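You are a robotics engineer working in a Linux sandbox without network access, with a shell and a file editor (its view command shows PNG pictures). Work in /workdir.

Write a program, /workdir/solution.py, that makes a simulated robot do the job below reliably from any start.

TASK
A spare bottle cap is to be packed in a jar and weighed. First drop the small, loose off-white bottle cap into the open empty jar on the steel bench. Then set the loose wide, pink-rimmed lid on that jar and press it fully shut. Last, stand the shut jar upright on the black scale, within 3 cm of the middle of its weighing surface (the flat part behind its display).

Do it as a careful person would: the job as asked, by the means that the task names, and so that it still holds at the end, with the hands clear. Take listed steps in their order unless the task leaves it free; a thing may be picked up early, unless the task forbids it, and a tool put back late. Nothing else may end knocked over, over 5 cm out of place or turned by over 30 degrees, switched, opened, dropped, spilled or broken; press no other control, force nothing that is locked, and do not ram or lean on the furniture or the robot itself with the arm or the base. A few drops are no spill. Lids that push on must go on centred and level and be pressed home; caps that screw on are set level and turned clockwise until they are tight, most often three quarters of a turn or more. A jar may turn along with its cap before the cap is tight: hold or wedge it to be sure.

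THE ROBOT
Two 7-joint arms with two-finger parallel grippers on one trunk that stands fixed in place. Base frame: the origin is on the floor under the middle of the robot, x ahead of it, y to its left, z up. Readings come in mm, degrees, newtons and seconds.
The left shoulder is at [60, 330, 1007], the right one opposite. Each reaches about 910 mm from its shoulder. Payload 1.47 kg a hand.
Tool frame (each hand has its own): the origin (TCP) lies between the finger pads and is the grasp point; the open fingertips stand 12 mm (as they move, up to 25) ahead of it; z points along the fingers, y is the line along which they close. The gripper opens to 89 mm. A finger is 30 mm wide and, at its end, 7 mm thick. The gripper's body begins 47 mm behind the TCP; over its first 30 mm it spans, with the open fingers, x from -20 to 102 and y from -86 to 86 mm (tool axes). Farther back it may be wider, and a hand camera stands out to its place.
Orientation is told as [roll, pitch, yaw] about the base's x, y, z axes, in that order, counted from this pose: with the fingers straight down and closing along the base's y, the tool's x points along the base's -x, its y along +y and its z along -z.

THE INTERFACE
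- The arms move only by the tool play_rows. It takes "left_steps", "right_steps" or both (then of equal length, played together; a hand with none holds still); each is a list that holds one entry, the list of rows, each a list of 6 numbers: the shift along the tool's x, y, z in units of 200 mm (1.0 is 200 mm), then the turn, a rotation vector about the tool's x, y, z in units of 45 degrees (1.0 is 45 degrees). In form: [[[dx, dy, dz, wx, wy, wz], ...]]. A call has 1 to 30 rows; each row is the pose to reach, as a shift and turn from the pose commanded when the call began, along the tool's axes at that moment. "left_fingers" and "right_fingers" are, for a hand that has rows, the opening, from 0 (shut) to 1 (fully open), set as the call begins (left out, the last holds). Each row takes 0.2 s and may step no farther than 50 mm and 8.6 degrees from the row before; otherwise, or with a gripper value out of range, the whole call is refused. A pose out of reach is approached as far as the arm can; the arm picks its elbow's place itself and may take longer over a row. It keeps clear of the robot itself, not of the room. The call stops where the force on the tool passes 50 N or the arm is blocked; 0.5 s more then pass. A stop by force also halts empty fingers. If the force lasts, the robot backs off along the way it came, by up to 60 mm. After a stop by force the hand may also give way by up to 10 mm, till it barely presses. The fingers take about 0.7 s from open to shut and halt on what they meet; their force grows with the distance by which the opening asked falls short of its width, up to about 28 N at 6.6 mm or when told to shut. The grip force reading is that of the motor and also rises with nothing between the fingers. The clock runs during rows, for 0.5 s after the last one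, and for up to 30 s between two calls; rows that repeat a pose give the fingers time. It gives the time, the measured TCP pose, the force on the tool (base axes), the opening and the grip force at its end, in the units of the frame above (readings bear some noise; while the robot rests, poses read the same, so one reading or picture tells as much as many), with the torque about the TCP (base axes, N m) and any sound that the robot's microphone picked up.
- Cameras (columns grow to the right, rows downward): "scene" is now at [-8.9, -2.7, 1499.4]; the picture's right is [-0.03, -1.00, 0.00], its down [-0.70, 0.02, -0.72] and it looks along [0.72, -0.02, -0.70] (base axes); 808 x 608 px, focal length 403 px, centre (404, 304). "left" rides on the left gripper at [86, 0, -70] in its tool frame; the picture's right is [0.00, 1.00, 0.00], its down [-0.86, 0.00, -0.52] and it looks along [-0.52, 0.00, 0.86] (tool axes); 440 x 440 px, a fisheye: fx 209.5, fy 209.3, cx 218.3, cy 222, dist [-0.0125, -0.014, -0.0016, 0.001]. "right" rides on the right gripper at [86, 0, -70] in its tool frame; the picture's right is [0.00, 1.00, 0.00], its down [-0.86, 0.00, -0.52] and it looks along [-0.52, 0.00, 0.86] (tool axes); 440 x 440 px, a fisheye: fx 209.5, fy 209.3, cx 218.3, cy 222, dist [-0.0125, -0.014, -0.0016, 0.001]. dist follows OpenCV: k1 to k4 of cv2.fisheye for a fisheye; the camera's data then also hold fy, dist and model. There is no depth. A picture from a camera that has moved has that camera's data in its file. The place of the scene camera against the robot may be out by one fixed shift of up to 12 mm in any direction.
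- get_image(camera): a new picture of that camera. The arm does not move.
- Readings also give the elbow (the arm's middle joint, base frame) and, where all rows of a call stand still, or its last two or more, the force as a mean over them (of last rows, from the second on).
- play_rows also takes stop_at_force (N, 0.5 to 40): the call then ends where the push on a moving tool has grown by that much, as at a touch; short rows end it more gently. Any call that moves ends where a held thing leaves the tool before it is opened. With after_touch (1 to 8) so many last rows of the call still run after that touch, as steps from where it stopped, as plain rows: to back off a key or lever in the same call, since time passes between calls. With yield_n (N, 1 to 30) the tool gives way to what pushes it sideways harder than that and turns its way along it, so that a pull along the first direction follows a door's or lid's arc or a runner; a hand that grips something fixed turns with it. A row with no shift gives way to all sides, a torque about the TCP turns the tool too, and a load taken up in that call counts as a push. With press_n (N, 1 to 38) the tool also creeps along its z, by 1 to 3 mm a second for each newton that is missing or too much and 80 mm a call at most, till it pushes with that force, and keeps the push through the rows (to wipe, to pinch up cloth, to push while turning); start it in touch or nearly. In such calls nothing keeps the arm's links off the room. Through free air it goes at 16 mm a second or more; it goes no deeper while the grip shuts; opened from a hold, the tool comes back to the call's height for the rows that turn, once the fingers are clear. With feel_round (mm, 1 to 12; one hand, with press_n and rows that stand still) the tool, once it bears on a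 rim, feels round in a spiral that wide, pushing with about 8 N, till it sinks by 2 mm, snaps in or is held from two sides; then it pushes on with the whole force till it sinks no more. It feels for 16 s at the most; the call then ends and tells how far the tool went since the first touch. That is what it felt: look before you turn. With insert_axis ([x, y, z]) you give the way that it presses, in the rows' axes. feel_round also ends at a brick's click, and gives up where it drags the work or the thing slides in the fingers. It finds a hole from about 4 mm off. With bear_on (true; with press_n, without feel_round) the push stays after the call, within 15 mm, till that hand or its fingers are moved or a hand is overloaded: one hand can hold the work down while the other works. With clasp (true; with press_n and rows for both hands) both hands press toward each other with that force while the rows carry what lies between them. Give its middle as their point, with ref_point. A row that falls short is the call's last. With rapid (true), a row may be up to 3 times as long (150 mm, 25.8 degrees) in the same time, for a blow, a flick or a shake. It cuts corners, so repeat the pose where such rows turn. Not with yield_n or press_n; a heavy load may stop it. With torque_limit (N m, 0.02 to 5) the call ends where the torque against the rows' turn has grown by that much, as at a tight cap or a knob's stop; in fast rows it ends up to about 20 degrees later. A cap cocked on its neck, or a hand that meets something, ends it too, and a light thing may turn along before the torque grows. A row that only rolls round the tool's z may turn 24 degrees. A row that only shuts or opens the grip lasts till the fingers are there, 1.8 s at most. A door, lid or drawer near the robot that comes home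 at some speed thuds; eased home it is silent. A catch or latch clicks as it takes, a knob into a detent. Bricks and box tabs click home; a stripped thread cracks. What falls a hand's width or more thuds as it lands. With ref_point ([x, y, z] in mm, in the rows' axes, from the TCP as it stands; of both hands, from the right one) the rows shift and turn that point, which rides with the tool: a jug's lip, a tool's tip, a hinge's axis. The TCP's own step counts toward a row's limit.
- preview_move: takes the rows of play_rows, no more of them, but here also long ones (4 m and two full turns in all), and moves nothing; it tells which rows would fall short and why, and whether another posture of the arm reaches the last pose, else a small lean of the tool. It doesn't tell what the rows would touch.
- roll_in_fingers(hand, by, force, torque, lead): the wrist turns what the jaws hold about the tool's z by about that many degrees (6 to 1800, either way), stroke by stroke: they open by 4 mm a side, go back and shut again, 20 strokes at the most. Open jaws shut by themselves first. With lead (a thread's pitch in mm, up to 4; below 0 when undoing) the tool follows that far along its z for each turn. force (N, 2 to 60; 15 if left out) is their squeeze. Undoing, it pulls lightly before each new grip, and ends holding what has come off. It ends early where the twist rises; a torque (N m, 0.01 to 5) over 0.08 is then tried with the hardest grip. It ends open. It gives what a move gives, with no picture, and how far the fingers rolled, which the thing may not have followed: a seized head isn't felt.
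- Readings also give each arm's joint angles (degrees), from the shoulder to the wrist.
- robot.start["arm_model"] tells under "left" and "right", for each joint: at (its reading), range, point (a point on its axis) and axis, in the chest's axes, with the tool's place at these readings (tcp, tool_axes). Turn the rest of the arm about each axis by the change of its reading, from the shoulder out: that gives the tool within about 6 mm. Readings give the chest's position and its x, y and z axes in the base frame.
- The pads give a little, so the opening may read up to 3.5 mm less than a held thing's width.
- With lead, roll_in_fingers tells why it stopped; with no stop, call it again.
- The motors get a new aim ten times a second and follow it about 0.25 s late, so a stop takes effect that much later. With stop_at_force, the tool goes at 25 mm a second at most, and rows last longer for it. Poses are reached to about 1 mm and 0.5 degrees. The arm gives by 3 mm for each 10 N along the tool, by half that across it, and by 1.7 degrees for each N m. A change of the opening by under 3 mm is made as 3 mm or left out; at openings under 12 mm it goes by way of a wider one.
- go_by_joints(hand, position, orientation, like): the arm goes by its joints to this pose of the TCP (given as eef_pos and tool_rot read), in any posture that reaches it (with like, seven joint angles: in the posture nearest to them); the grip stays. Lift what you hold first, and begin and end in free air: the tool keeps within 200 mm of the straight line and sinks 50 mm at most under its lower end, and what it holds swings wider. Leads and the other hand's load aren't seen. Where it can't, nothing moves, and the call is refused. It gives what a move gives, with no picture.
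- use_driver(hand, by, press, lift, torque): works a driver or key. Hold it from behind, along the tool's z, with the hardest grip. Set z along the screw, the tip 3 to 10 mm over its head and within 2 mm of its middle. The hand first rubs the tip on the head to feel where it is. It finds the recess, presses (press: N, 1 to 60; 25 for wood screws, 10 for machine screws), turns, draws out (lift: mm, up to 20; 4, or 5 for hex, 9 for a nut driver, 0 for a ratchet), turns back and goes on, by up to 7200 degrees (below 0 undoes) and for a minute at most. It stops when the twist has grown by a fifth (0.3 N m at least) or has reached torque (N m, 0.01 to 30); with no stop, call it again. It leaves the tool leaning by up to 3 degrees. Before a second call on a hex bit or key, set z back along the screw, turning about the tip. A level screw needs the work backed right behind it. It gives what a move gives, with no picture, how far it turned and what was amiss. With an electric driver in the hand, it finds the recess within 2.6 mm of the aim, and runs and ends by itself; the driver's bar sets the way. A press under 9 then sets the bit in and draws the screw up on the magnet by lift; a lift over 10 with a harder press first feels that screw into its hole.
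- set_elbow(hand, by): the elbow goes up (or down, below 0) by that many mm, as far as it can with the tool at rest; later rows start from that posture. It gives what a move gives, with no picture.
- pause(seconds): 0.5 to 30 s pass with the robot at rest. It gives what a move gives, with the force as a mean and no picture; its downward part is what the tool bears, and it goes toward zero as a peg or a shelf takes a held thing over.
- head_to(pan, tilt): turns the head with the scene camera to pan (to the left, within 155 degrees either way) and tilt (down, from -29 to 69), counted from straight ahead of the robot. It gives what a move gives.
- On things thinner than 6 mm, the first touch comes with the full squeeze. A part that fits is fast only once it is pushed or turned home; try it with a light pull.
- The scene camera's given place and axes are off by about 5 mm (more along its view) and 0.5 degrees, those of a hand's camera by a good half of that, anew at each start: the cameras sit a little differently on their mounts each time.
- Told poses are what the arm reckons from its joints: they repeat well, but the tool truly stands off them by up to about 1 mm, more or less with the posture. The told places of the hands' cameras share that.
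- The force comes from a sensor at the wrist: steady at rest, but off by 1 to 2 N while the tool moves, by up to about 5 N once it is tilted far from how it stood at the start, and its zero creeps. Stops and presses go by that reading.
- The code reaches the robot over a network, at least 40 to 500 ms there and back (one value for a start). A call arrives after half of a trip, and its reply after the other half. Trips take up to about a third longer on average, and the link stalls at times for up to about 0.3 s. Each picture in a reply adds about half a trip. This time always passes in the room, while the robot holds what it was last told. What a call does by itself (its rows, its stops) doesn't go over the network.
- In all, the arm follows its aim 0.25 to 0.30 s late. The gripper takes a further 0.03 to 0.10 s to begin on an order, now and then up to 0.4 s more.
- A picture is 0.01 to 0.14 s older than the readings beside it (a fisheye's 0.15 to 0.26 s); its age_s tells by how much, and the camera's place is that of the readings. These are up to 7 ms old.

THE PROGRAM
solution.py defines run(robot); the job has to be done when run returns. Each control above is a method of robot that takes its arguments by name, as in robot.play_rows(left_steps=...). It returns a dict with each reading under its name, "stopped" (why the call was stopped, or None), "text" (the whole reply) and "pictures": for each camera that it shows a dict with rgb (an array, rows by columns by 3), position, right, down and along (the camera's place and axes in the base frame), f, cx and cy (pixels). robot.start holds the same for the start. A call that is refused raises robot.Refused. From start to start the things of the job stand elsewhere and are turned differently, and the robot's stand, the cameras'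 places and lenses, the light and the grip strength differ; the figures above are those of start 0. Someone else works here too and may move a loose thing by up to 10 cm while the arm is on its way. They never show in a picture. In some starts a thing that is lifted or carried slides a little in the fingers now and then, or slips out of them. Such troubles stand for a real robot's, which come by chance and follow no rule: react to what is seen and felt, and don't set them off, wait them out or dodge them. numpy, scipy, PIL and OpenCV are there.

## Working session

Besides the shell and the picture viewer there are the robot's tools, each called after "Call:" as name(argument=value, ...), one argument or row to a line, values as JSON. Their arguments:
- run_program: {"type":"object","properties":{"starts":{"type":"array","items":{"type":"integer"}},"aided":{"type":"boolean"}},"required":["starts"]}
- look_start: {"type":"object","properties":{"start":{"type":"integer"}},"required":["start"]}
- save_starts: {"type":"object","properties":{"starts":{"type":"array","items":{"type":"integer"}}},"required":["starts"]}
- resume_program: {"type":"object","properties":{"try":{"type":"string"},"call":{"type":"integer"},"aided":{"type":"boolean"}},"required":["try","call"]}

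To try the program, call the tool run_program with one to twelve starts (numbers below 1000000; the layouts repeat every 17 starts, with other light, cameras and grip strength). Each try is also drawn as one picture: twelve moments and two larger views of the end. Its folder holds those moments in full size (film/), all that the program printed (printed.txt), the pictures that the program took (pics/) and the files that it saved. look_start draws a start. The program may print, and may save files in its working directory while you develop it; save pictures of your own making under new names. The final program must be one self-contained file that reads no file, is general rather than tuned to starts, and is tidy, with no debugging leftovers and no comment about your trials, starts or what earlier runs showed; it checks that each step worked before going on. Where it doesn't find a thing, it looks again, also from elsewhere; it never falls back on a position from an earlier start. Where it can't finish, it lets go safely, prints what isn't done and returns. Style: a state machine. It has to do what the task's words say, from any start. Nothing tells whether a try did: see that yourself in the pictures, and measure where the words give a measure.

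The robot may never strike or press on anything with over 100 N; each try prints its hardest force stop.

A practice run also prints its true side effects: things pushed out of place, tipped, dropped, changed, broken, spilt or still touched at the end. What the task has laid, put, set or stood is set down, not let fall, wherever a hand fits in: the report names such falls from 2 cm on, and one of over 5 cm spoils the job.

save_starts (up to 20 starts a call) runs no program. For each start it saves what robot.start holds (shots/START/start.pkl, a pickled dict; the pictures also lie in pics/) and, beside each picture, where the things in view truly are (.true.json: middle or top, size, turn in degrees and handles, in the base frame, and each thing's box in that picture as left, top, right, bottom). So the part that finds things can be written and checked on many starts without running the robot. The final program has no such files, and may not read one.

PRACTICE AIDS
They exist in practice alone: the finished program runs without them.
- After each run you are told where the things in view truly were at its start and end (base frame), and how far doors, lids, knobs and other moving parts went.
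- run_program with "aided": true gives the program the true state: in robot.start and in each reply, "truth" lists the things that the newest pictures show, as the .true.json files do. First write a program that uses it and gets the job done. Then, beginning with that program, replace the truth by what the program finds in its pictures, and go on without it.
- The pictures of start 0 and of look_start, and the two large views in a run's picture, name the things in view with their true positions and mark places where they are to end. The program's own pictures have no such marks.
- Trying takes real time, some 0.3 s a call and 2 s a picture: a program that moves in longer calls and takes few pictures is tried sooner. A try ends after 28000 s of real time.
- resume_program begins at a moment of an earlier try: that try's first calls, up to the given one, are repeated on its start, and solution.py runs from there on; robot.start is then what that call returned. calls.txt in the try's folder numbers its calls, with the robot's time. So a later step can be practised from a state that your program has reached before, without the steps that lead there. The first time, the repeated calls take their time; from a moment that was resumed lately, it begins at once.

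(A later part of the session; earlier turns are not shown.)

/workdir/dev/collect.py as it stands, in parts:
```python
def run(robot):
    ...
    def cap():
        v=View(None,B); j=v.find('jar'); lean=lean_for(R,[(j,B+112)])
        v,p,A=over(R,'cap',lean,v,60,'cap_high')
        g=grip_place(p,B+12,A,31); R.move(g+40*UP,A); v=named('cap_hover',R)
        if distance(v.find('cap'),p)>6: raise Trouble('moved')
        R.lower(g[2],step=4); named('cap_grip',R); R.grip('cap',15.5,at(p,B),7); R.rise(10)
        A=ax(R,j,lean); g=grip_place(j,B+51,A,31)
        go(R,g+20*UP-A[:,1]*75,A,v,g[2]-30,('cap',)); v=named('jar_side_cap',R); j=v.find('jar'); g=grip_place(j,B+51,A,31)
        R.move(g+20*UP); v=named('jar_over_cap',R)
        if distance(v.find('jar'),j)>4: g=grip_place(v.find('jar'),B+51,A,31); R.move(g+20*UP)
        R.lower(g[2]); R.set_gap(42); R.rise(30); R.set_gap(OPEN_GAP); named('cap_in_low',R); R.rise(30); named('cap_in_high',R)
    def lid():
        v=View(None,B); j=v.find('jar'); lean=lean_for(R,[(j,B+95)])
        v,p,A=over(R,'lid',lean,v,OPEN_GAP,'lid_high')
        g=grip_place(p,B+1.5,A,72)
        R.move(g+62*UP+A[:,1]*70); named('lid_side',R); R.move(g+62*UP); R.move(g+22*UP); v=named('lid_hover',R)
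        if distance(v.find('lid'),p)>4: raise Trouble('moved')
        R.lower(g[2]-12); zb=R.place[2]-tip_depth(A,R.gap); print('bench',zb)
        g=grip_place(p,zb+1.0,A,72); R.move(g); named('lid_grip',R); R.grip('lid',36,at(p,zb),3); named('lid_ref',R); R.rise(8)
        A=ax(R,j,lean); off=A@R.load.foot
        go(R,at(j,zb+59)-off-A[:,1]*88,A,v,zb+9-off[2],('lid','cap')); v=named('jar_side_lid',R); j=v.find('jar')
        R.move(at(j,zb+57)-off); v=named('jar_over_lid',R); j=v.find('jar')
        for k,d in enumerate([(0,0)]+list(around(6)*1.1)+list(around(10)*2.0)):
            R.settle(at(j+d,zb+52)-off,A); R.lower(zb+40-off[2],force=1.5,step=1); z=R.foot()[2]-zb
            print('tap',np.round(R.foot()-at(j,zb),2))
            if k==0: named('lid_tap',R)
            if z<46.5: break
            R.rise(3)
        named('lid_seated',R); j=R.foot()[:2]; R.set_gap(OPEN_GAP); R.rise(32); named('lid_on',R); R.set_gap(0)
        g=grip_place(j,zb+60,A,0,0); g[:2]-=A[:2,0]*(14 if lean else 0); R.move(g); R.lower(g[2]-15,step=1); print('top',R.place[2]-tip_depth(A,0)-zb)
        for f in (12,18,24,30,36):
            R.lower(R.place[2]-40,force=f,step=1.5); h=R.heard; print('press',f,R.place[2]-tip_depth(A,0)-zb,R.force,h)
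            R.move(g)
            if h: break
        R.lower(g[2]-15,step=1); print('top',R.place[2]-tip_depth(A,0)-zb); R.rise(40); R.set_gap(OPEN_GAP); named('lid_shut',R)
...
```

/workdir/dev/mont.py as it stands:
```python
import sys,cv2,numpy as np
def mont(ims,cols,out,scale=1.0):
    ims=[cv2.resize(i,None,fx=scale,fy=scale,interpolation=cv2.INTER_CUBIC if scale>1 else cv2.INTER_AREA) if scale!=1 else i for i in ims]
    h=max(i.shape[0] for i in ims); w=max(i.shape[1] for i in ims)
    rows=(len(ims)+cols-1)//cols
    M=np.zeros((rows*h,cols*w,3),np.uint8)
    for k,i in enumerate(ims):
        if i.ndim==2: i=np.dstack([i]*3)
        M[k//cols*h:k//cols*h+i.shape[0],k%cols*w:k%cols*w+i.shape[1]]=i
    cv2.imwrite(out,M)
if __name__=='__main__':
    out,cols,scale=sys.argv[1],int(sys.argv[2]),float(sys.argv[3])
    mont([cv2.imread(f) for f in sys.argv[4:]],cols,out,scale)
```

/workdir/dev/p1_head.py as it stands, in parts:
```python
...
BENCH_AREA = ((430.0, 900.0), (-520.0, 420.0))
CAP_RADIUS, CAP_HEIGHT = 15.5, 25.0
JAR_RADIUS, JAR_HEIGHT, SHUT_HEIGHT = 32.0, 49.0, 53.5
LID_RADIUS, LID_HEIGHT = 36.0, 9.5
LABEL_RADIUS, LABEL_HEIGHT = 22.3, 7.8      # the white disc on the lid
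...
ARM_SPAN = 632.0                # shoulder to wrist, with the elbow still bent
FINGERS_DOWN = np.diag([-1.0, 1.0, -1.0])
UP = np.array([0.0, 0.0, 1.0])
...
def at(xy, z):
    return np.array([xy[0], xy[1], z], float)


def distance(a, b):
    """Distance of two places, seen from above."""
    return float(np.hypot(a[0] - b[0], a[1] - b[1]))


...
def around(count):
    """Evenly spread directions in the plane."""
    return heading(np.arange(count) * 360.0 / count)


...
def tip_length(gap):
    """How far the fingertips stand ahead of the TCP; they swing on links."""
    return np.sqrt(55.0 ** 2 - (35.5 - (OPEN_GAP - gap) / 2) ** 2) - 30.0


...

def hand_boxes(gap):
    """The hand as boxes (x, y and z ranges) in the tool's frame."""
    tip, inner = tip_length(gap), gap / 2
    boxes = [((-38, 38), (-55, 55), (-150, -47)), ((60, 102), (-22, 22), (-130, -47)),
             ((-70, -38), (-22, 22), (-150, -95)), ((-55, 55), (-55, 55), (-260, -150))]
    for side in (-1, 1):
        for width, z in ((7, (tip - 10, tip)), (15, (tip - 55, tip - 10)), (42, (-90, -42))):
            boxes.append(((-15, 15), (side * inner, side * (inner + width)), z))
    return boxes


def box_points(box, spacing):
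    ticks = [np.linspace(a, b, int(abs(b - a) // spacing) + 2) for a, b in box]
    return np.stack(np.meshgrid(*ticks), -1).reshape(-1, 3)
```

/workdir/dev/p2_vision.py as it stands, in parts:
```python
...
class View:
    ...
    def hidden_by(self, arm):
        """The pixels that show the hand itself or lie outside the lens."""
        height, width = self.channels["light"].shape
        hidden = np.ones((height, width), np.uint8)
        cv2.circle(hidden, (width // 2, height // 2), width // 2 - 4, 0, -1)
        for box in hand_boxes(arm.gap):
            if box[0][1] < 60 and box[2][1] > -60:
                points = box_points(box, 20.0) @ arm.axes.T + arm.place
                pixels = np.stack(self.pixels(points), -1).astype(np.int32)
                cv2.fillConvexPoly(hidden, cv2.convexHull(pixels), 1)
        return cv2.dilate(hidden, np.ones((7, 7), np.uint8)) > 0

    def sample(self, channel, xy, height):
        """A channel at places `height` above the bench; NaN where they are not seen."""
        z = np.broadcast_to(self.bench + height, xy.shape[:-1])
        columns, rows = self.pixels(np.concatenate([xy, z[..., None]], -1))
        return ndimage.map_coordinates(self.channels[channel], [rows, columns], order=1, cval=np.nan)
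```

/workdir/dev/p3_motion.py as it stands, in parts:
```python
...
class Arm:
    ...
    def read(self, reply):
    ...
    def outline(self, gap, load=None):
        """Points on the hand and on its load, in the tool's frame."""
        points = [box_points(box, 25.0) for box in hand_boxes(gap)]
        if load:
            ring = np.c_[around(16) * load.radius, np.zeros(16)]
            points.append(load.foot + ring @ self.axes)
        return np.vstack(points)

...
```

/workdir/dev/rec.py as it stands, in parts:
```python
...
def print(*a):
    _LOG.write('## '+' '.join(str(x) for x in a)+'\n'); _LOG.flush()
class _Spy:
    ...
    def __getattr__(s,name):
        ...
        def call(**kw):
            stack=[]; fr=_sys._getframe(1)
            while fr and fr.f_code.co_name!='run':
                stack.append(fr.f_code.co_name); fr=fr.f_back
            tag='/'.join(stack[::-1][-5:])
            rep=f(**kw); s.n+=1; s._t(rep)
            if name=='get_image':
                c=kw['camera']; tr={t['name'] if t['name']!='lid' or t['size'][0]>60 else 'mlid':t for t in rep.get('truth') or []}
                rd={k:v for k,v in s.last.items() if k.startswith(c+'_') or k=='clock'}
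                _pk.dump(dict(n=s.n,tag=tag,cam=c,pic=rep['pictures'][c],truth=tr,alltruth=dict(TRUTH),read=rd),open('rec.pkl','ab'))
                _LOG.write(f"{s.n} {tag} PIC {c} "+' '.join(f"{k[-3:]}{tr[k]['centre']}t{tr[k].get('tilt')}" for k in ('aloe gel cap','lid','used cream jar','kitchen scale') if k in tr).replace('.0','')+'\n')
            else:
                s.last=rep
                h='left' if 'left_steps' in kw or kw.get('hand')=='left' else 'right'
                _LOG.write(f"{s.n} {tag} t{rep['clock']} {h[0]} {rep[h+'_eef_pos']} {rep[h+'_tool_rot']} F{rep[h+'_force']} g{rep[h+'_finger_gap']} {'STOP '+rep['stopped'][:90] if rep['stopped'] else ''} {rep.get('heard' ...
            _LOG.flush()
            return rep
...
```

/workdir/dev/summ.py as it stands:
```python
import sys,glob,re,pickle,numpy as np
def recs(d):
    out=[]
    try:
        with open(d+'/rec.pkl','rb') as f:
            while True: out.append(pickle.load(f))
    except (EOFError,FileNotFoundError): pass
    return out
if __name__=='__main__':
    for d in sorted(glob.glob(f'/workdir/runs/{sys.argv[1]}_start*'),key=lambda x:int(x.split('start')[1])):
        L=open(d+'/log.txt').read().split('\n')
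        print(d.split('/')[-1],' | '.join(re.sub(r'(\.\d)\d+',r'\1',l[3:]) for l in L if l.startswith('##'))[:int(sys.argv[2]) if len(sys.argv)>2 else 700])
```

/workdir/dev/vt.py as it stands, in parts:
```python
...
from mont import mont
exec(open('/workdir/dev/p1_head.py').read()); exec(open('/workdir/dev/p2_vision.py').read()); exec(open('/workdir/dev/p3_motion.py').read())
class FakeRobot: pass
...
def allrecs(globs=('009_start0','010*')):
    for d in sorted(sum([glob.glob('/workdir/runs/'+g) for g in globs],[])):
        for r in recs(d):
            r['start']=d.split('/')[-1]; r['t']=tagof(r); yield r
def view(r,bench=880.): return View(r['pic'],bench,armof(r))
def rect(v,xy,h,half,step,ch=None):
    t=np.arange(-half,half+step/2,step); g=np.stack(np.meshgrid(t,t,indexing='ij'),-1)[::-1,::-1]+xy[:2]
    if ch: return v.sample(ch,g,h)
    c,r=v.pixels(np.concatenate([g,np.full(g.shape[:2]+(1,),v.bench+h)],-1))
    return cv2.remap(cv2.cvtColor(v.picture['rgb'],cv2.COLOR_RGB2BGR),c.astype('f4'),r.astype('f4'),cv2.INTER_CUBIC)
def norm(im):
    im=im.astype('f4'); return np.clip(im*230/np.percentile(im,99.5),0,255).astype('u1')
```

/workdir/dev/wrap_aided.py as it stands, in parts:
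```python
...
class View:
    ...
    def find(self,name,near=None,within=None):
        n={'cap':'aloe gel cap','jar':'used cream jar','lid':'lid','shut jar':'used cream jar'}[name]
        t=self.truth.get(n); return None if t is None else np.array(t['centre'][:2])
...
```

View /workdir/pics/show.png

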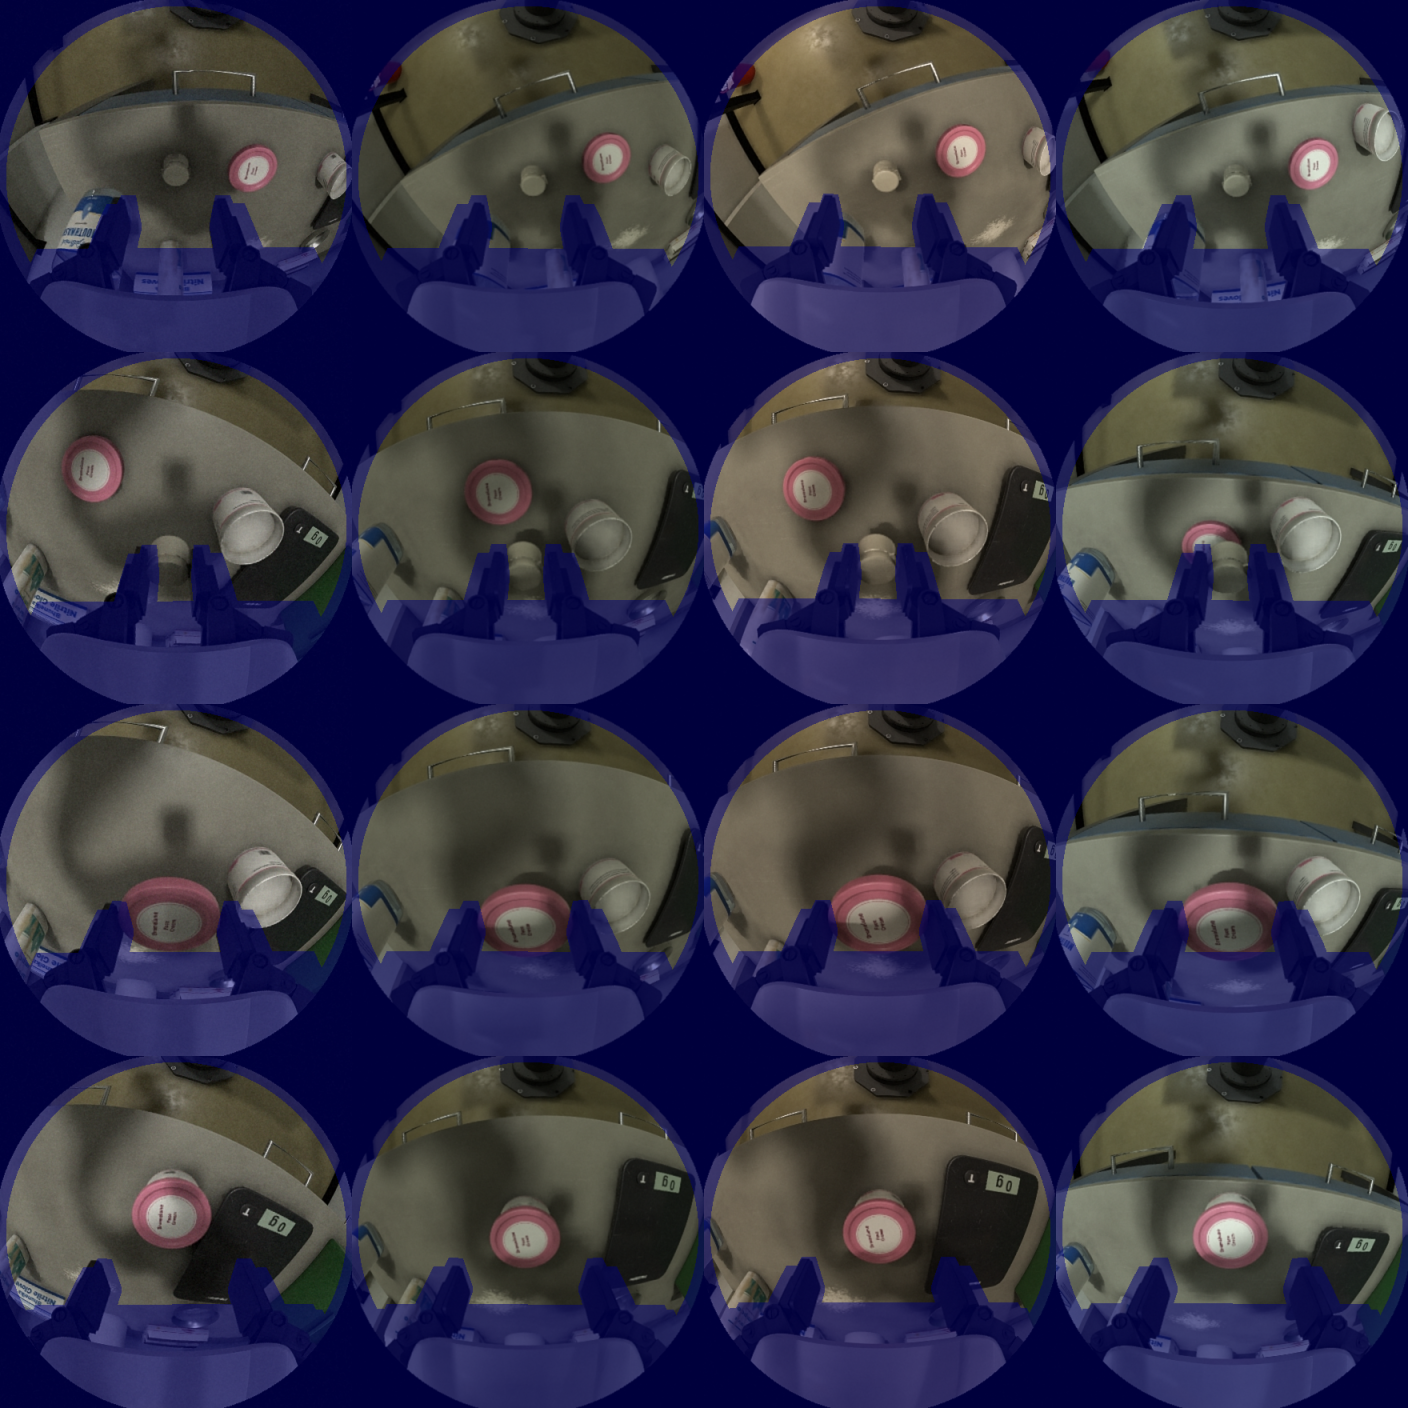

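```bash
cd /workdir && python3 - <<'E'
import re
s=open('dev/p2_vision.py').read()
s=s.replace("""        for box in hand_boxes(arm.gap):
            if box[0][1] < 60 and box[2][1] > -60:
                points = box_points(box, 20.0) @ arm.axes.T + arm.place
                pixels = np.stack(self.pixels(points), -1).astype(np.int32)
                cv2.fillConvexPoly(hidden, cv2.convexHull(pixels), 1)
""","""        hidden[int(0.79 * height):] = 1
        for box in finger_boxes(arm.gap):
            points = box_points(box, 20.0) @ arm.axes.T + arm.place
            pixels = np.stack(self.pixels(points), -1).astype(np.int32)
            cv2.fillConvexPoly(hidden, cv2.convexHull(pixels), 1)
""")
open('dev/p2_vision.py','w').write(s)
s=open('dev/p1_head.py').read()
a=s.index('def hand_boxes'); b=s.index('def box_points')
s=s[:a]+'''def finger_boxes(gap):
    """The fingers as boxes (x, y and z ranges) in the tool's frame."""
    tip, inner = tip_length(gap), gap / 2
    parts = ((7, (tip - 10, tip)), (15, (tip - 55, tip - 10)), (42, (-90, -42)))
    return [((-15, 15), (side * inner, side * (inner + width)), z)
            for side in (-1, 1) for width, z in parts]


'''+s[b:]
s=s.replace('''FINGERS_DOWN = ''','''HAND_BOXES = [((-38, 38), (-55, 55), (-150, -47)), ((60, 102), (-22, 22), (-130, -47)),
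              ((-70, -38), (-22, 22), (-150, -95)), ((-55, 55), (-55, 55), (-260, -150))]
FINGERS_DOWN = ''')
open('dev/p1_head.py','w').write(s)
s=open('dev/p3_motion.py').read()
s=s.replace("for box in hand_boxes(gap)]","for box in HAND_BOXES + finger_boxes(gap)]")
open('dev/p3_motion.py','w').write(s)
E
cat > /tmp/a.py <<'E'
exec(open('/workdir/dev/vt.py').read())
R=list(allrecs())
for r in R:
    if r['t']=='cap_high': print(r['start'],[(k[:12],t.get('size'),t.get('foot_top_z')) for k,t in r['truth'].items() if k in('aloe gel cap','lid','used cream jar')])
ims=[]
def tile(r,name,h,circs,half=48):
    v=view(r); c=np.array(r['alltruth'][name]['centre']); st=half/120
    im=norm(rect(v,c,h,half,st)).copy()
    for q in circs: cv2.circle(im,(120,120),int(round(q/st)),(0,255,0),1)
    cv2.putText(im,f"{r['start'][9:]} {r['t']} h{h}",(2,12),0,0.4,(0,255,255),1); ims.append(im)
S=['010_start22','010_start25','010_start20']
for s in S:
    g=lambda t:[x for x in R if x['t']==t and x['start']==s][0]
    for h in (18,25): tile(g('cap_high'),'aloe gel cap',h,[15.5],32); tile(g('cap_grip'),'aloe gel cap',h,[15.5],32)
    tile(g('cap_in_low'),'used cream jar',49,[]);tile(g('jar_side_lid'),'used cream jar',49,[]);tile(g('lid_side'),'lid',9,[])
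mont(ims,7,'/workdir/pics/show.png',1.1)
E
python3 /tmp/a.py
```

```text
009_start0 [('aloe gel cap', [31.0, 30.0, 18.0], [880.0, 898.0]), ('used cream j', [64.0, 64.0, 49.0], [880.0, 929.0]), ('lid', [72.0, 72.0, 10.0], [880.0, 889.0])]
010_start18 [('aloe gel cap', [31.0, 30.0, 18.0], [880.0, 898.0]), ('used cream j', [64.0, 64.0, 49.0], [880.0, 929.0]), ('lid', [72.0, 72.0, 10.0], [880.0, 889.0])]
010_start19 [('aloe gel cap', [31.0, 30.0, 18.0], [880.0, 898.0]), ('used cream j', [64.0, 64.0, 49.0], [880.0, 929.0]), ('lid', [72.0, 72.0, 10.0], [880.0, 889.0])]
010_start20 [('aloe gel cap', [31.0, 30.0, 18.0], [880.0, 898.0]), ('used cream j', [64.0, 64.0, 49.0], [880.0, 929.0]), ('lid', [72.0, 72.0, 10.0], [880.0, 889.0])]
010_start21 [('aloe gel cap', [31.0, 30.0, 18.0], [880.0, 898.0]), ('used cream j', [64.0, 64.0, 49.0], [880.0, 929.0]), ('lid', [72.0, 72.0, 10.0], [880.0, 889.0])]
010_start22 [('aloe gel cap', [31.0, 30.0, 18.0], [880.0, 898.0]), ('used cream j', [64.0, 64.0, 49.0], [880.0, 929.0]), ('lid', [72.0, 72.0, 10.0], [880.0, 889.0])]
010_start23 [('aloe gel cap', [31.0, 30.0, 18.0], [880.0, 898.0]), ('used cream j', [64.0, 64.0, 49.0], [880.0, 929.0]), ('lid', [72.0, 72.0, 10.0], [880.0, 889.0])]
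010_start25 [('aloe gel cap', [31.0, 30.0, 18.0], [880.0, 898.0]), ('used cream j', [64.0, 64.0, 49.0], [880.0, 929.0]), ('lid', [72.0, 72.0, 10.0], [880.0, 889.0])]
010_start7 [('aloe gel cap', [31.0, 30.0, 18.0], [880.0, 898.0]), ('used cream j', [64.0, 64.0, 49.0], [880.0, 929.0]), ('lid', [72.0, 72.0, 10.0], [880.0, 889.0])]
```

View /workdir/pics/show.png

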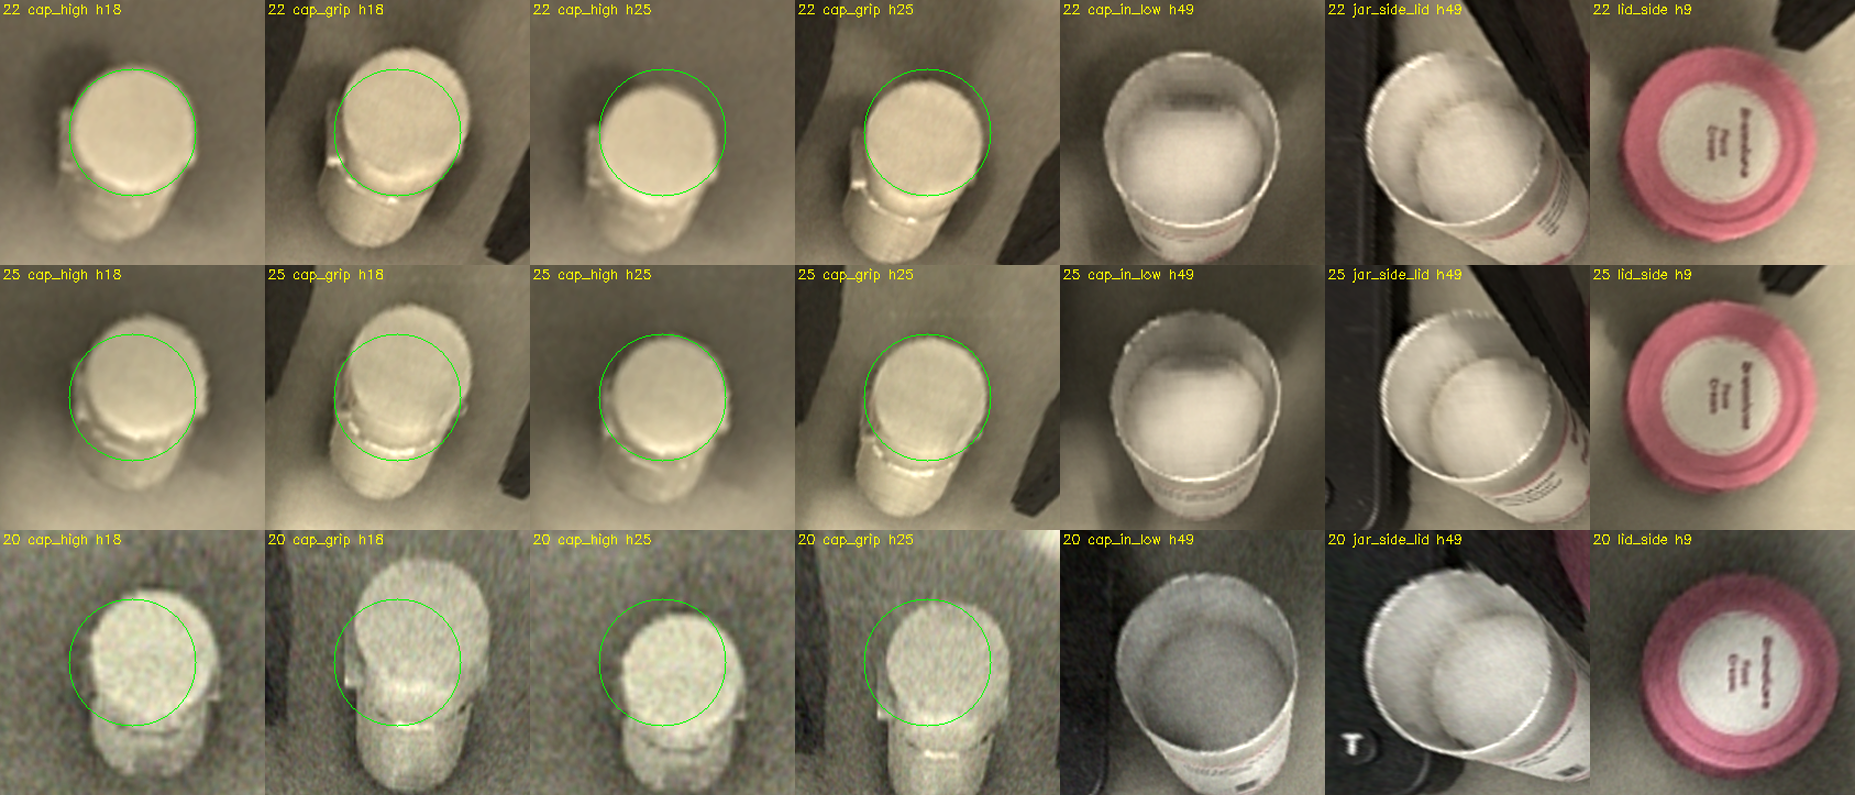

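```bash
cd /workdir && cat >> dev/p2_vision.py <<'E'

    def grain(self, xy):
        """How many mm a pixel covers at a place on the bench."""
        return np.linalg.norm(at(xy, self.bench) - self.eye) / self.picture["f"]

    def votes(self, name, places):
        """For each place and each side of it, how well the edge of a thing shows there."""
        places, ways = places[:, None], around(24)
        reach = max(1.8, 1.5 * self.grain(places.mean(axis=(0, 1))))

        def step(channel, radius, height, contrast):
            inside = self.sample(channel, places + (radius - reach) * ways, height)
            outside = self.sample(channel, places + (radius + reach) * ways, height)
            return np.tanh((inside - outside) / contrast)

        def outline(channel, radius, foot, top, contrast):
            facing = np.sum((self.eye[:2] - places) * ways, -1) > radius
            return step(channel, radius, np.where(facing, foot, top), contrast)

        if name == "cap":
            return [outline("light", CAP_TOP_RADIUS, 0.0, CAP_HEIGHT, 0.15),
                    step("light", CAP_TOP_RADIUS, CAP_HEIGHT, 0.15)]
        if name == "jar":
            ridge = np.minimum(step("light", RIM_RADIUS + reach, JAR_HEIGHT, 0.1),
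                               -step("light", RIM_RADIUS - reach, JAR_HEIGHT, 0.1))
            return [outline("light", RIM_RADIUS, 3.0, JAR_HEIGHT, 0.15), ridge]
        top = {"lid": LID_HEIGHT, "shut jar": SHUT_HEIGHT}[name]
        return [outline("pink", LID_RADIUS - 0.5, top - LID_HEIGHT, top - 1.0, 0.25),
                -step("pink", LABEL_RADIUS, top - LID_HEIGHT + LABEL_HEIGHT, 0.25)]

    def score(self, name, places):
        votes = np.hstack(self.votes(name, places))
        seen = np.sum(~np.isnan(votes), axis=1)
        return np.nansum(votes, axis=1) / np.maximum(seen, 0.7 * votes.shape[1])
E
sed -i 's/^CAP_RADIUS, CAP_HEIGHT = 15.5, 25.0/CAP_RADIUS, CAP_TOP_RADIUS, CAP_HEIGHT = 15.5, 14.2, 25.0\nRIM_RADIUS = 31.3/' dev/p1_head.py
cat > /tmp/a.py <<'E'
exec(open('/workdir/dev/vt.py').read())
from collections import defaultdict
R=list(allrecs())
N={'cap':'aloe gel cap','jar':'used cream jar','lid':'lid'}
want={'cap':['survey','gate','cap_high','cap_hover'],'jar':['survey','gate','cap_high','jar_side_cap','cap_in_high','cap_in_low','lid_high','lid_side','jar_side_lid'],'lid':['survey','gate','cap_high','cap_in_high','lid_high','lid_hover','lid_grip']}
for name in sys.argv[1:]:
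  for t in want[name]:
    out=[]
    for r in [x for x in R if x['t']==t]:
        v=view(r); c=np.array(r['alltruth'][N[name]]['centre'][:2])
        h=135 if t not in('survey','gate') else 230
        g=np.arange(-h,h+1,2.0 if h<200 else 2.5); P=np.stack(np.meshgrid(g,g),-1).reshape(-1,2)+c+0.7
        s=v.score(name,P); d=np.linalg.norm(P-c,axis=1); ok=d<(30 if t=='survey' else 12)
        i=np.argmax(np.where(ok,s,-9)); far=np.linalg.norm(P-P[i],axis=1)>25; j=np.argmax(np.where(far,s,-9))
        out.append(f"{s[i]:.2f}/{s[j]:.2f}({d[i]:.0f})")
    print(name,t.ljust(13),' '.join(out),flush=True)
E
time python3 /tmp/a.py cap jar lid
```

```text
cap survey        0.94/0.67(8) 0.90/0.75(16) 0.91/0.73(19) 0.90/0.69(7) 0.94/0.77(10) 0.95/0.75(6) 0.92/0.67(16) 0.91/0.69(6) 0.91/0.75(12)
cap gate          0.95/0.66(2) 0.91/0.66(5) 0.93/0.65(3) 0.78/0.68(9) 0.92/0.66(2) 0.93/0.66(7) 0.82/0.68(7) 0.92/0.64(5) 0.77/0.70(11)
cap cap_high      0.88/0.61(3) 0.83/0.65(5) 0.90/0.64(3) 0.97/0.58(6) 0.93/0.67(3) 0.92/0.67(4) 0.84/0.64(3) 0.85/0.68(3) 0.96/0.63(4)
cap cap_hover     0.90/0.64(3) 0.88/0.62(7) 0.90/0.61(3) 0.92/0.58(5) 0.93/0.67(3) 0.93/0.65(4) 0.84/0.60(3) 0.89/0.57(2) 0.95/0.64(4)
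jar survey        0.32/0.15(8) 0.13/0.20(9) 0.25/0.21(20) 0.25/0.20(4) 0.17/0.19(13) 0.25/0.21(6) 0.28/0.19(16) 0.44/0.19(10) 0.18/0.22(12)
jar gate          0.21/0.17(6) 0.26/0.22(4) 0.14/0.20(8) 0.19/0.19(11) 0.30/0.19(4) 0.17/0.18(4) 0.31/0.30(7) 0.15/0.18(2) 0.19/0.27(11)
jar cap_high      0.26/0.18(8) 0.37/0.24(2) 0.27/0.19(12) 0.41/0.23(8) 0.30/0.12(2) 0.33/0.23(6) 0.42/0.21(10) 0.32/0.23(2) 0.25/0.17(11)
jar jar_side_cap  0.41/0.11(3) 0.30/0.19(3) 0.48/0.12(0) 0.42/0.17(3) 0.53/0.18(4) 0.55/0.13(2) 0.30/0.18(8) 0.43/0.14(3) 0.22/0.16(4)
jar cap_in_high   0.44/0.13(3) 0.46/0.12(7) 0.48/0.09(3) 0.49/0.19(7) 0.38/0.17(4) 0.58/0.14(4) 0.34/0.17(2) 0.39/0.13(3) 0.28/0.11(4)
jar cap_in_low    0.58/0.12(3) 0.49/0.13(6) 0.46/0.16(2) 0.48/0.16(7) 0.49/0.14(4) 0.61/0.14(4) 0.23/0.24(5) 0.32/0.15(2) 0.39/0.14(2)
jar lid_high      0.31/0.11(4) 0.32/0.15(2) 0.17/0.16(4) 0.51/0.20(2) 0.47/0.17(4) 0.29/0.14(3) 0.26/0.15(6) 0.19/0.13(2) 0.41/0.12(4)
jar lid_side      0.69/0.15(3) 0.54/0.15(3) 0.54/0.12(0) 0.68/0.24(0) 0.48/0.17(2) 0.73/0.16(3) 0.17/0.19(3) 0.38/0.14(3) 0.31/0.15(2)
jar jar_side_lid  0.61/0.16(3) 0.57/0.15(2) 0.58/0.14(0) 0.53/0.18(2) 0.53/0.10(4) 0.41/0.19(2) 0.40/0.17(10) 0.26/0.15(3) 0.40/0.16(6)Traceback (most recent call last):
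  File "/tmp/a.py", line 10, in <module>
    v=view(r); c=np.array(r['alltruth'][N[name]]['centre'][:2])
                          ~~~~~~~~~~~~~^^^^^^^^^
KeyError: 'lid'

real	0m24.936s
user	0m22.000s
sys	0m3.122s
```

```bash
cd /workdir && cat > /tmp/b.py <<'E'
exec(open('/workdir/dev/vt.py').read())
R=list(allrecs())
ims=[]
for t in ('survey','gate','lid_side','cap_in_low'):
  for r in [x for x in R if x['t']==t][1:]:
    v=view(r); c=np.array(r['alltruth']['used cream jar']['centre'][:2]); st=0.5
    im=norm(rect(v,c,49,55,st)).copy()
    cv2.putText(im,f"{r['start'][9:]} {r['t']}",(2,12),0,0.4,(0,255,255),1); ims.append(im)
mont(ims,8,'/workdir/pics/show.png',1.0)
E
python3 /tmp/b.py
```

```text
(no output)
```

View /workdir/pics/show.png

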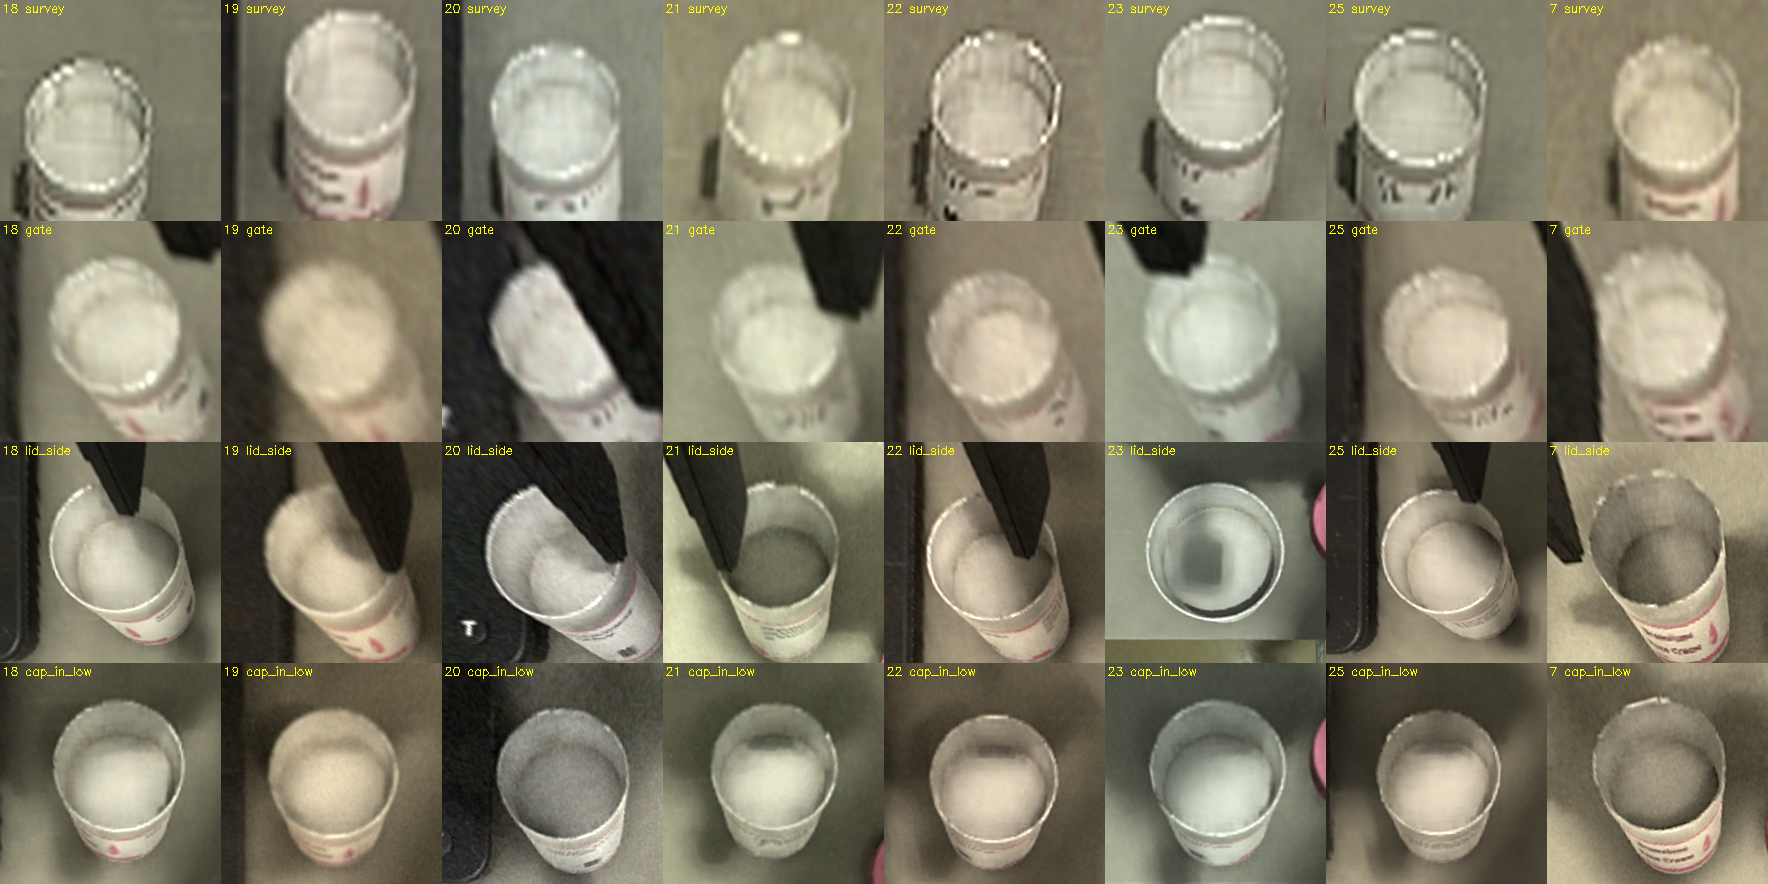

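```bash
cd /workdir && python3 - <<'E'
s=open('dev/p2_vision.py').read()
a=s.index('    def votes(')
s=s[:a]+'''    def score(self, name, places):
        """For each place, how well the edges of a thing show around it: 1 at best."""
        places, ways = places[:, None], around(24)
        reach = max(2.0, 1.5 * self.grain(places.mean(axis=(0, 1))))

        def ring(channel, radius, height):
            return self.sample(channel, places + radius * ways, height)

        def step(channel, radius, height):
            return ring(channel, radius - reach, height) - ring(channel, radius + reach, height)

        def outline(channel, radius, foot, top):
            facing = np.sum((self.eye[:2] - places) * ways, -1) > radius
            return step(channel, radius, np.where(facing, foot, top))

        if name == "cap":
            steps = [outline("light", CAP_TOP_RADIUS, 0.0, CAP_HEIGHT),
                     step("light", CAP_TOP_RADIUS, CAP_HEIGHT),
                     ring("light", 7.0, CAP_HEIGHT) - ring("light", 25.0, 12.0)]
        elif name == "jar":
            rim = ring("light", RIM_RADIUS, JAR_HEIGHT)
            steps = [outline("light", RIM_RADIUS - 1.0, 3.0, JAR_HEIGHT),
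                     1.5 * (rim - ring("light", RIM_RADIUS + 1.3 * reach, JAR_HEIGHT)),
                     1.5 * (rim - ring("light", RIM_RADIUS - reach, JAR_HEIGHT))]
        else:
            foot = {"lid": 0.0, "shut jar": SHUT_HEIGHT - LID_HEIGHT}[name]
            steps = [0.6 * outline("pink", LID_RADIUS - 0.5, foot, foot + LID_HEIGHT - 1.0),
                     -0.6 * step("pink", LABEL_RADIUS, foot + LABEL_HEIGHT)]
        votes = np.tanh(np.hstack(steps) / 0.15)
        seen = np.sum(~np.isnan(votes), axis=1)
        return np.nansum(votes, axis=1) / np.maximum(seen, 0.7 * votes.shape[1])

    def peaks(self, name, places, count=4):
        """The best few places, each sharpened, as (score, place)."""
        scores, found = self.score(name, places), []
        for _ in range(count):
            best = places[np.argmax(scores)]
            scores[np.linalg.norm(places - best, axis=1) < 15.0] = -1.0
            close = grid(best, 3.0, 0.5)
            sharp = self.score(name, close)
            found.append((sharp.max(), close[np.argmax(sharp)]))
        return sorted(found, key=lambda peak: -peak[0])


def grid(middle, radius, spacing):
    """Evenly spaced places within a circle."""
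    ticks = np.arange(-(radius // spacing), radius // spacing + 1) * spacing
    shifts = np.stack(np.meshgrid(ticks, ticks), -1).reshape(-1, 2)
    return np.asarray(middle)[:2] + shifts[np.linalg.norm(shifts, axis=1) <= radius]
'''
open('dev/p2_vision.py','w').write(s)
E
cat > /tmp/a.py <<'E'
exec(open('/workdir/dev/vt.py').read())
from collections import defaultdict
R=list(allrecs())
first={}
for r in R:
    first.setdefault(r['start'],{})
    for k,t in r['alltruth'].items(): first[r['start']].setdefault(k,t)
N={'cap':'aloe gel cap','jar':'used cream jar','lid':'lid','shut jar':'used cream jar'}
want={'cap':['survey','gate','cap_high','cap_hover'],'jar':['survey','gate','cap_high','jar_side_cap','cap_in_high','cap_in_low','lid_high','lid_side','jar_side_lid'],'lid':['survey','gate','cap_high','cap_in_high','lid_high','lid_hover','lid_grip'],'shut jar':['lid_on','lid_shut','survey_shut','gate_left','scale_high','shut_high','shut_hover']}
for name in sys.argv[1:]:
  for t in want[name]:
    out=[]
    for r in [x for x in R if x['t']==t]:
        T={**first[r['start']],**r['alltruth']}
        v=view(r); c=np.array(T[N[name]]['centre'][:2])
        h=135 if t not in('survey','gate') else 330
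        P=grid(c+0.7,h,2.0 if h<200 else 2.5)
        pk=v.peaks(name,P,6); tol=30 if t[:6]=='survey' else 13
        good=[p for p in pk if distance(p[1],c)<tol]; bad=[p for p in pk if distance(p[1],c)>=tol]
        who=min(T,key=lambda k:distance((T[k].get('centre') or T[k]['top']),bad[0][1])) if bad else ''
        out.append((f"{good[0][0]:.2f}" if good else 'MISS')+(f"/{bad[0][0]:.2f}{who[:3]}" if bad else ''))
    print(name,t.ljust(13),' '.join(out),flush=True)
E
(python3 /tmp/a.py cap lid 'shut jar' > /tmp/o1 &  python3 /tmp/a.py jar >/tmp/o2; wait; cat /tmp/o1 /tmp/o2)
```

```text
cap survey        0.96/0.74sha 0.95/0.76sha 0.92/0.78sha 0.90/0.75sha 0.95/0.82sha 0.96/0.82sha 0.92/0.74sha 0.93/0.78sha 0.92/0.83sha
cap gate          0.97/0.79sha 0.94/0.77sha 0.96/0.77sha 0.86/0.79sha 0.96/0.78sha 0.96/0.77sha 0.89/0.77sha 0.95/0.76sha 0.83/0.77sha
cap cap_high      0.91/0.75lid 0.87/0.76lid 0.93/0.77lid 0.97/0.70lid 0.96/0.78lid 0.95/0.79lid 0.89/0.75lid 0.92/0.79lid 0.95/0.66lid
cap cap_hover     0.93/0.72lid 0.93/0.71lid 0.94/0.74lid 0.92/0.68alo 0.97/0.76lid 0.97/0.76lid 0.89/0.71lid 0.95/0.74lid 0.92/0.71lid
lid survey        0.88/0.33mou 0.87/0.35mou 0.85/0.36mou 0.84/0.35mou 0.86/0.32mou 0.88/0.35mou 0.85/0.36mou 0.87/0.36mou 0.84/0.33mou
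lid gate          0.83/0.30mou 0.83/0.34mou 0.79/0.24mou 0.83/0.30mou 0.84/0.28mou 0.84/0.29mou 0.82/0.37mou 0.84/0.28mou 0.82/0.16use
lid cap_high      0.86/0.15lid 0.86/0.14rig 0.84/0.15rig 0.86/0.16rig 0.86/0.15rig 0.88/0.14rig 0.81/0.15lid 0.84/0.14rig 0.85/0.16use
lid cap_in_high   0.81/0.12rig 0.84/0.13lid 0.80/0.13lid 0.84/0.15lid 0.86/0.12use 0.84/0.12lid 0.83/0.15lid 0.83/0.12lid 0.88/0.14use
lid lid_high      0.87/0.12lid 0.88/0.12lid 0.86/0.12lid 0.88/0.14lid 0.88/0.13use 0.88/0.13lid 0.83/0.12alo 0.87/0.12lid 0.86/0.16use
lid lid_hover     0.90/0.15lid 0.90/0.15lid 0.89/0.15lid 0.88/0.18rig 0.88/0.16lid 0.91/0.16lid 0.73/0.16lid 0.85/0.15use 0.82/0.30alo
lid lid_grip      0.89/0.15lid 0.88/0.15lid 0.89/0.17lid 0.84/0.18lid 0.88/0.16lid 0.90/0.16lid 0.57/0.16use 0.83/0.15lid 0.72/0.16use
shut jar lid_on        0.92/0.17kit 0.88/0.16alo 0.90/0.20alo 0.87/0.21kit 0.91/0.16alo 0.92/0.16alo 0.76/0.15use 0.89/0.15alo 0.83/0.15alo
shut jar lid_shut      0.90/0.16use 0.91/0.13use 0.90/0.16alo 0.90/0.19kit 0.90/0.14alo 0.92/0.14alo 0.84/0.14alo 0.88/0.13alo 0.90/0.14use
shut jar survey_shut   0.87/0.14use 0.87/0.16use 0.84/0.15use 0.83/0.14kit 0.85/0.15alo 0.87/0.16alo 0.85/0.13alo 0.86/0.14use 0.83/0.15use
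shut jar gate_left     0.84/0.16use 0.84/0.15use 0.83/0.17use 0.83/0.14kit MISS/0.09kit 0.16/0.11kit 0.70/0.16use 0.75/0.13alo 0.78/0.13use
shut jar scale_high    0.80/0.13use 0.83/0.16use 0.76/0.14kit 0.86/0.15alo 0.79/0.18alo 0.71/0.12use 0.81/0.15alo 0.85/0.15alo 0.80/0.13alo
shut jar shut_high     0.73/0.17use 0.87/0.14use 0.88/0.14alo 0.89/0.15kit 0.83/0.16kit 0.91/0.17kit 0.85/0.15use 0.90/0.14use 0.77/0.13alo
shut jar shut_hover    0.68/0.16use 0.87/0.16use 0.89/0.16alo 0.89/0.17use 0.78/0.14alo 0.92/0.18alo 0.82/0.17use 0.91/0.16alo 0.76/0.16alo
jar survey        0.57/0.36lid 0.43/0.29lid 0.57/0.32lid 0.53/0.32lid 0.47/0.33wei 0.54/0.32lid 0.58/0.36lid 0.68/0.42lid 0.47/0.28wei
jar gate          0.48/0.28wei 0.48/0.32use 0.40/0.35bod 0.27/0.25kit 0.46/0.25wei 0.45/0.34bod 0.53/0.24use 0.43/0.23wei 0.44/0.23use
jar cap_high      0.26/0.15use 0.50/0.22use 0.30/0.17use 0.50/0.23kit 0.50/0.26use 0.40/0.17use 0.43/0.22use 0.33/0.17use 0.44/0.22lid
jar jar_side_cap  0.67/0.20alo 0.54/0.26alo 0.62/0.24alo 0.57/0.25kit 0.63/0.24alo 0.70/0.25alo 0.35/0.25alo 0.58/0.28alo 0.40/0.25lid
jar cap_in_high   0.62/0.22kit 0.64/0.20use 0.62/0.22kit 0.59/0.26kit 0.57/0.20use 0.69/0.21alo 0.50/0.27alo 0.60/0.20use 0.41/0.21lid
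jar cap_in_low    0.72/0.23use 0.65/0.21alo 0.65/0.24kit 0.55/0.25kit 0.63/0.21lid 0.73/0.26kit 0.33/0.34alo 0.53/0.21use 0.43/0.20use
jar lid_high      0.51/0.19alo 0.60/0.18alo 0.40/0.21kit 0.59/0.26kit 0.60/0.27alo 0.54/0.17lid 0.29/0.24lid 0.47/0.20use 0.48/0.27alo
jar lid_side      0.76/0.23use 0.62/0.27use 0.58/0.21use 0.68/0.27kit 0.64/0.22lid 0.77/0.22kit 0.25/0.26alo 0.54/0.23alo 0.33/0.23lid
jar jar_side_lid  0.66/0.25use 0.61/0.28lid 0.61/0.26lid 0.67/0.24kit 0.62/0.27alo 0.64/0.26lid 0.42/0.30lid 0.52/0.30use 0.50/0.30alo
```

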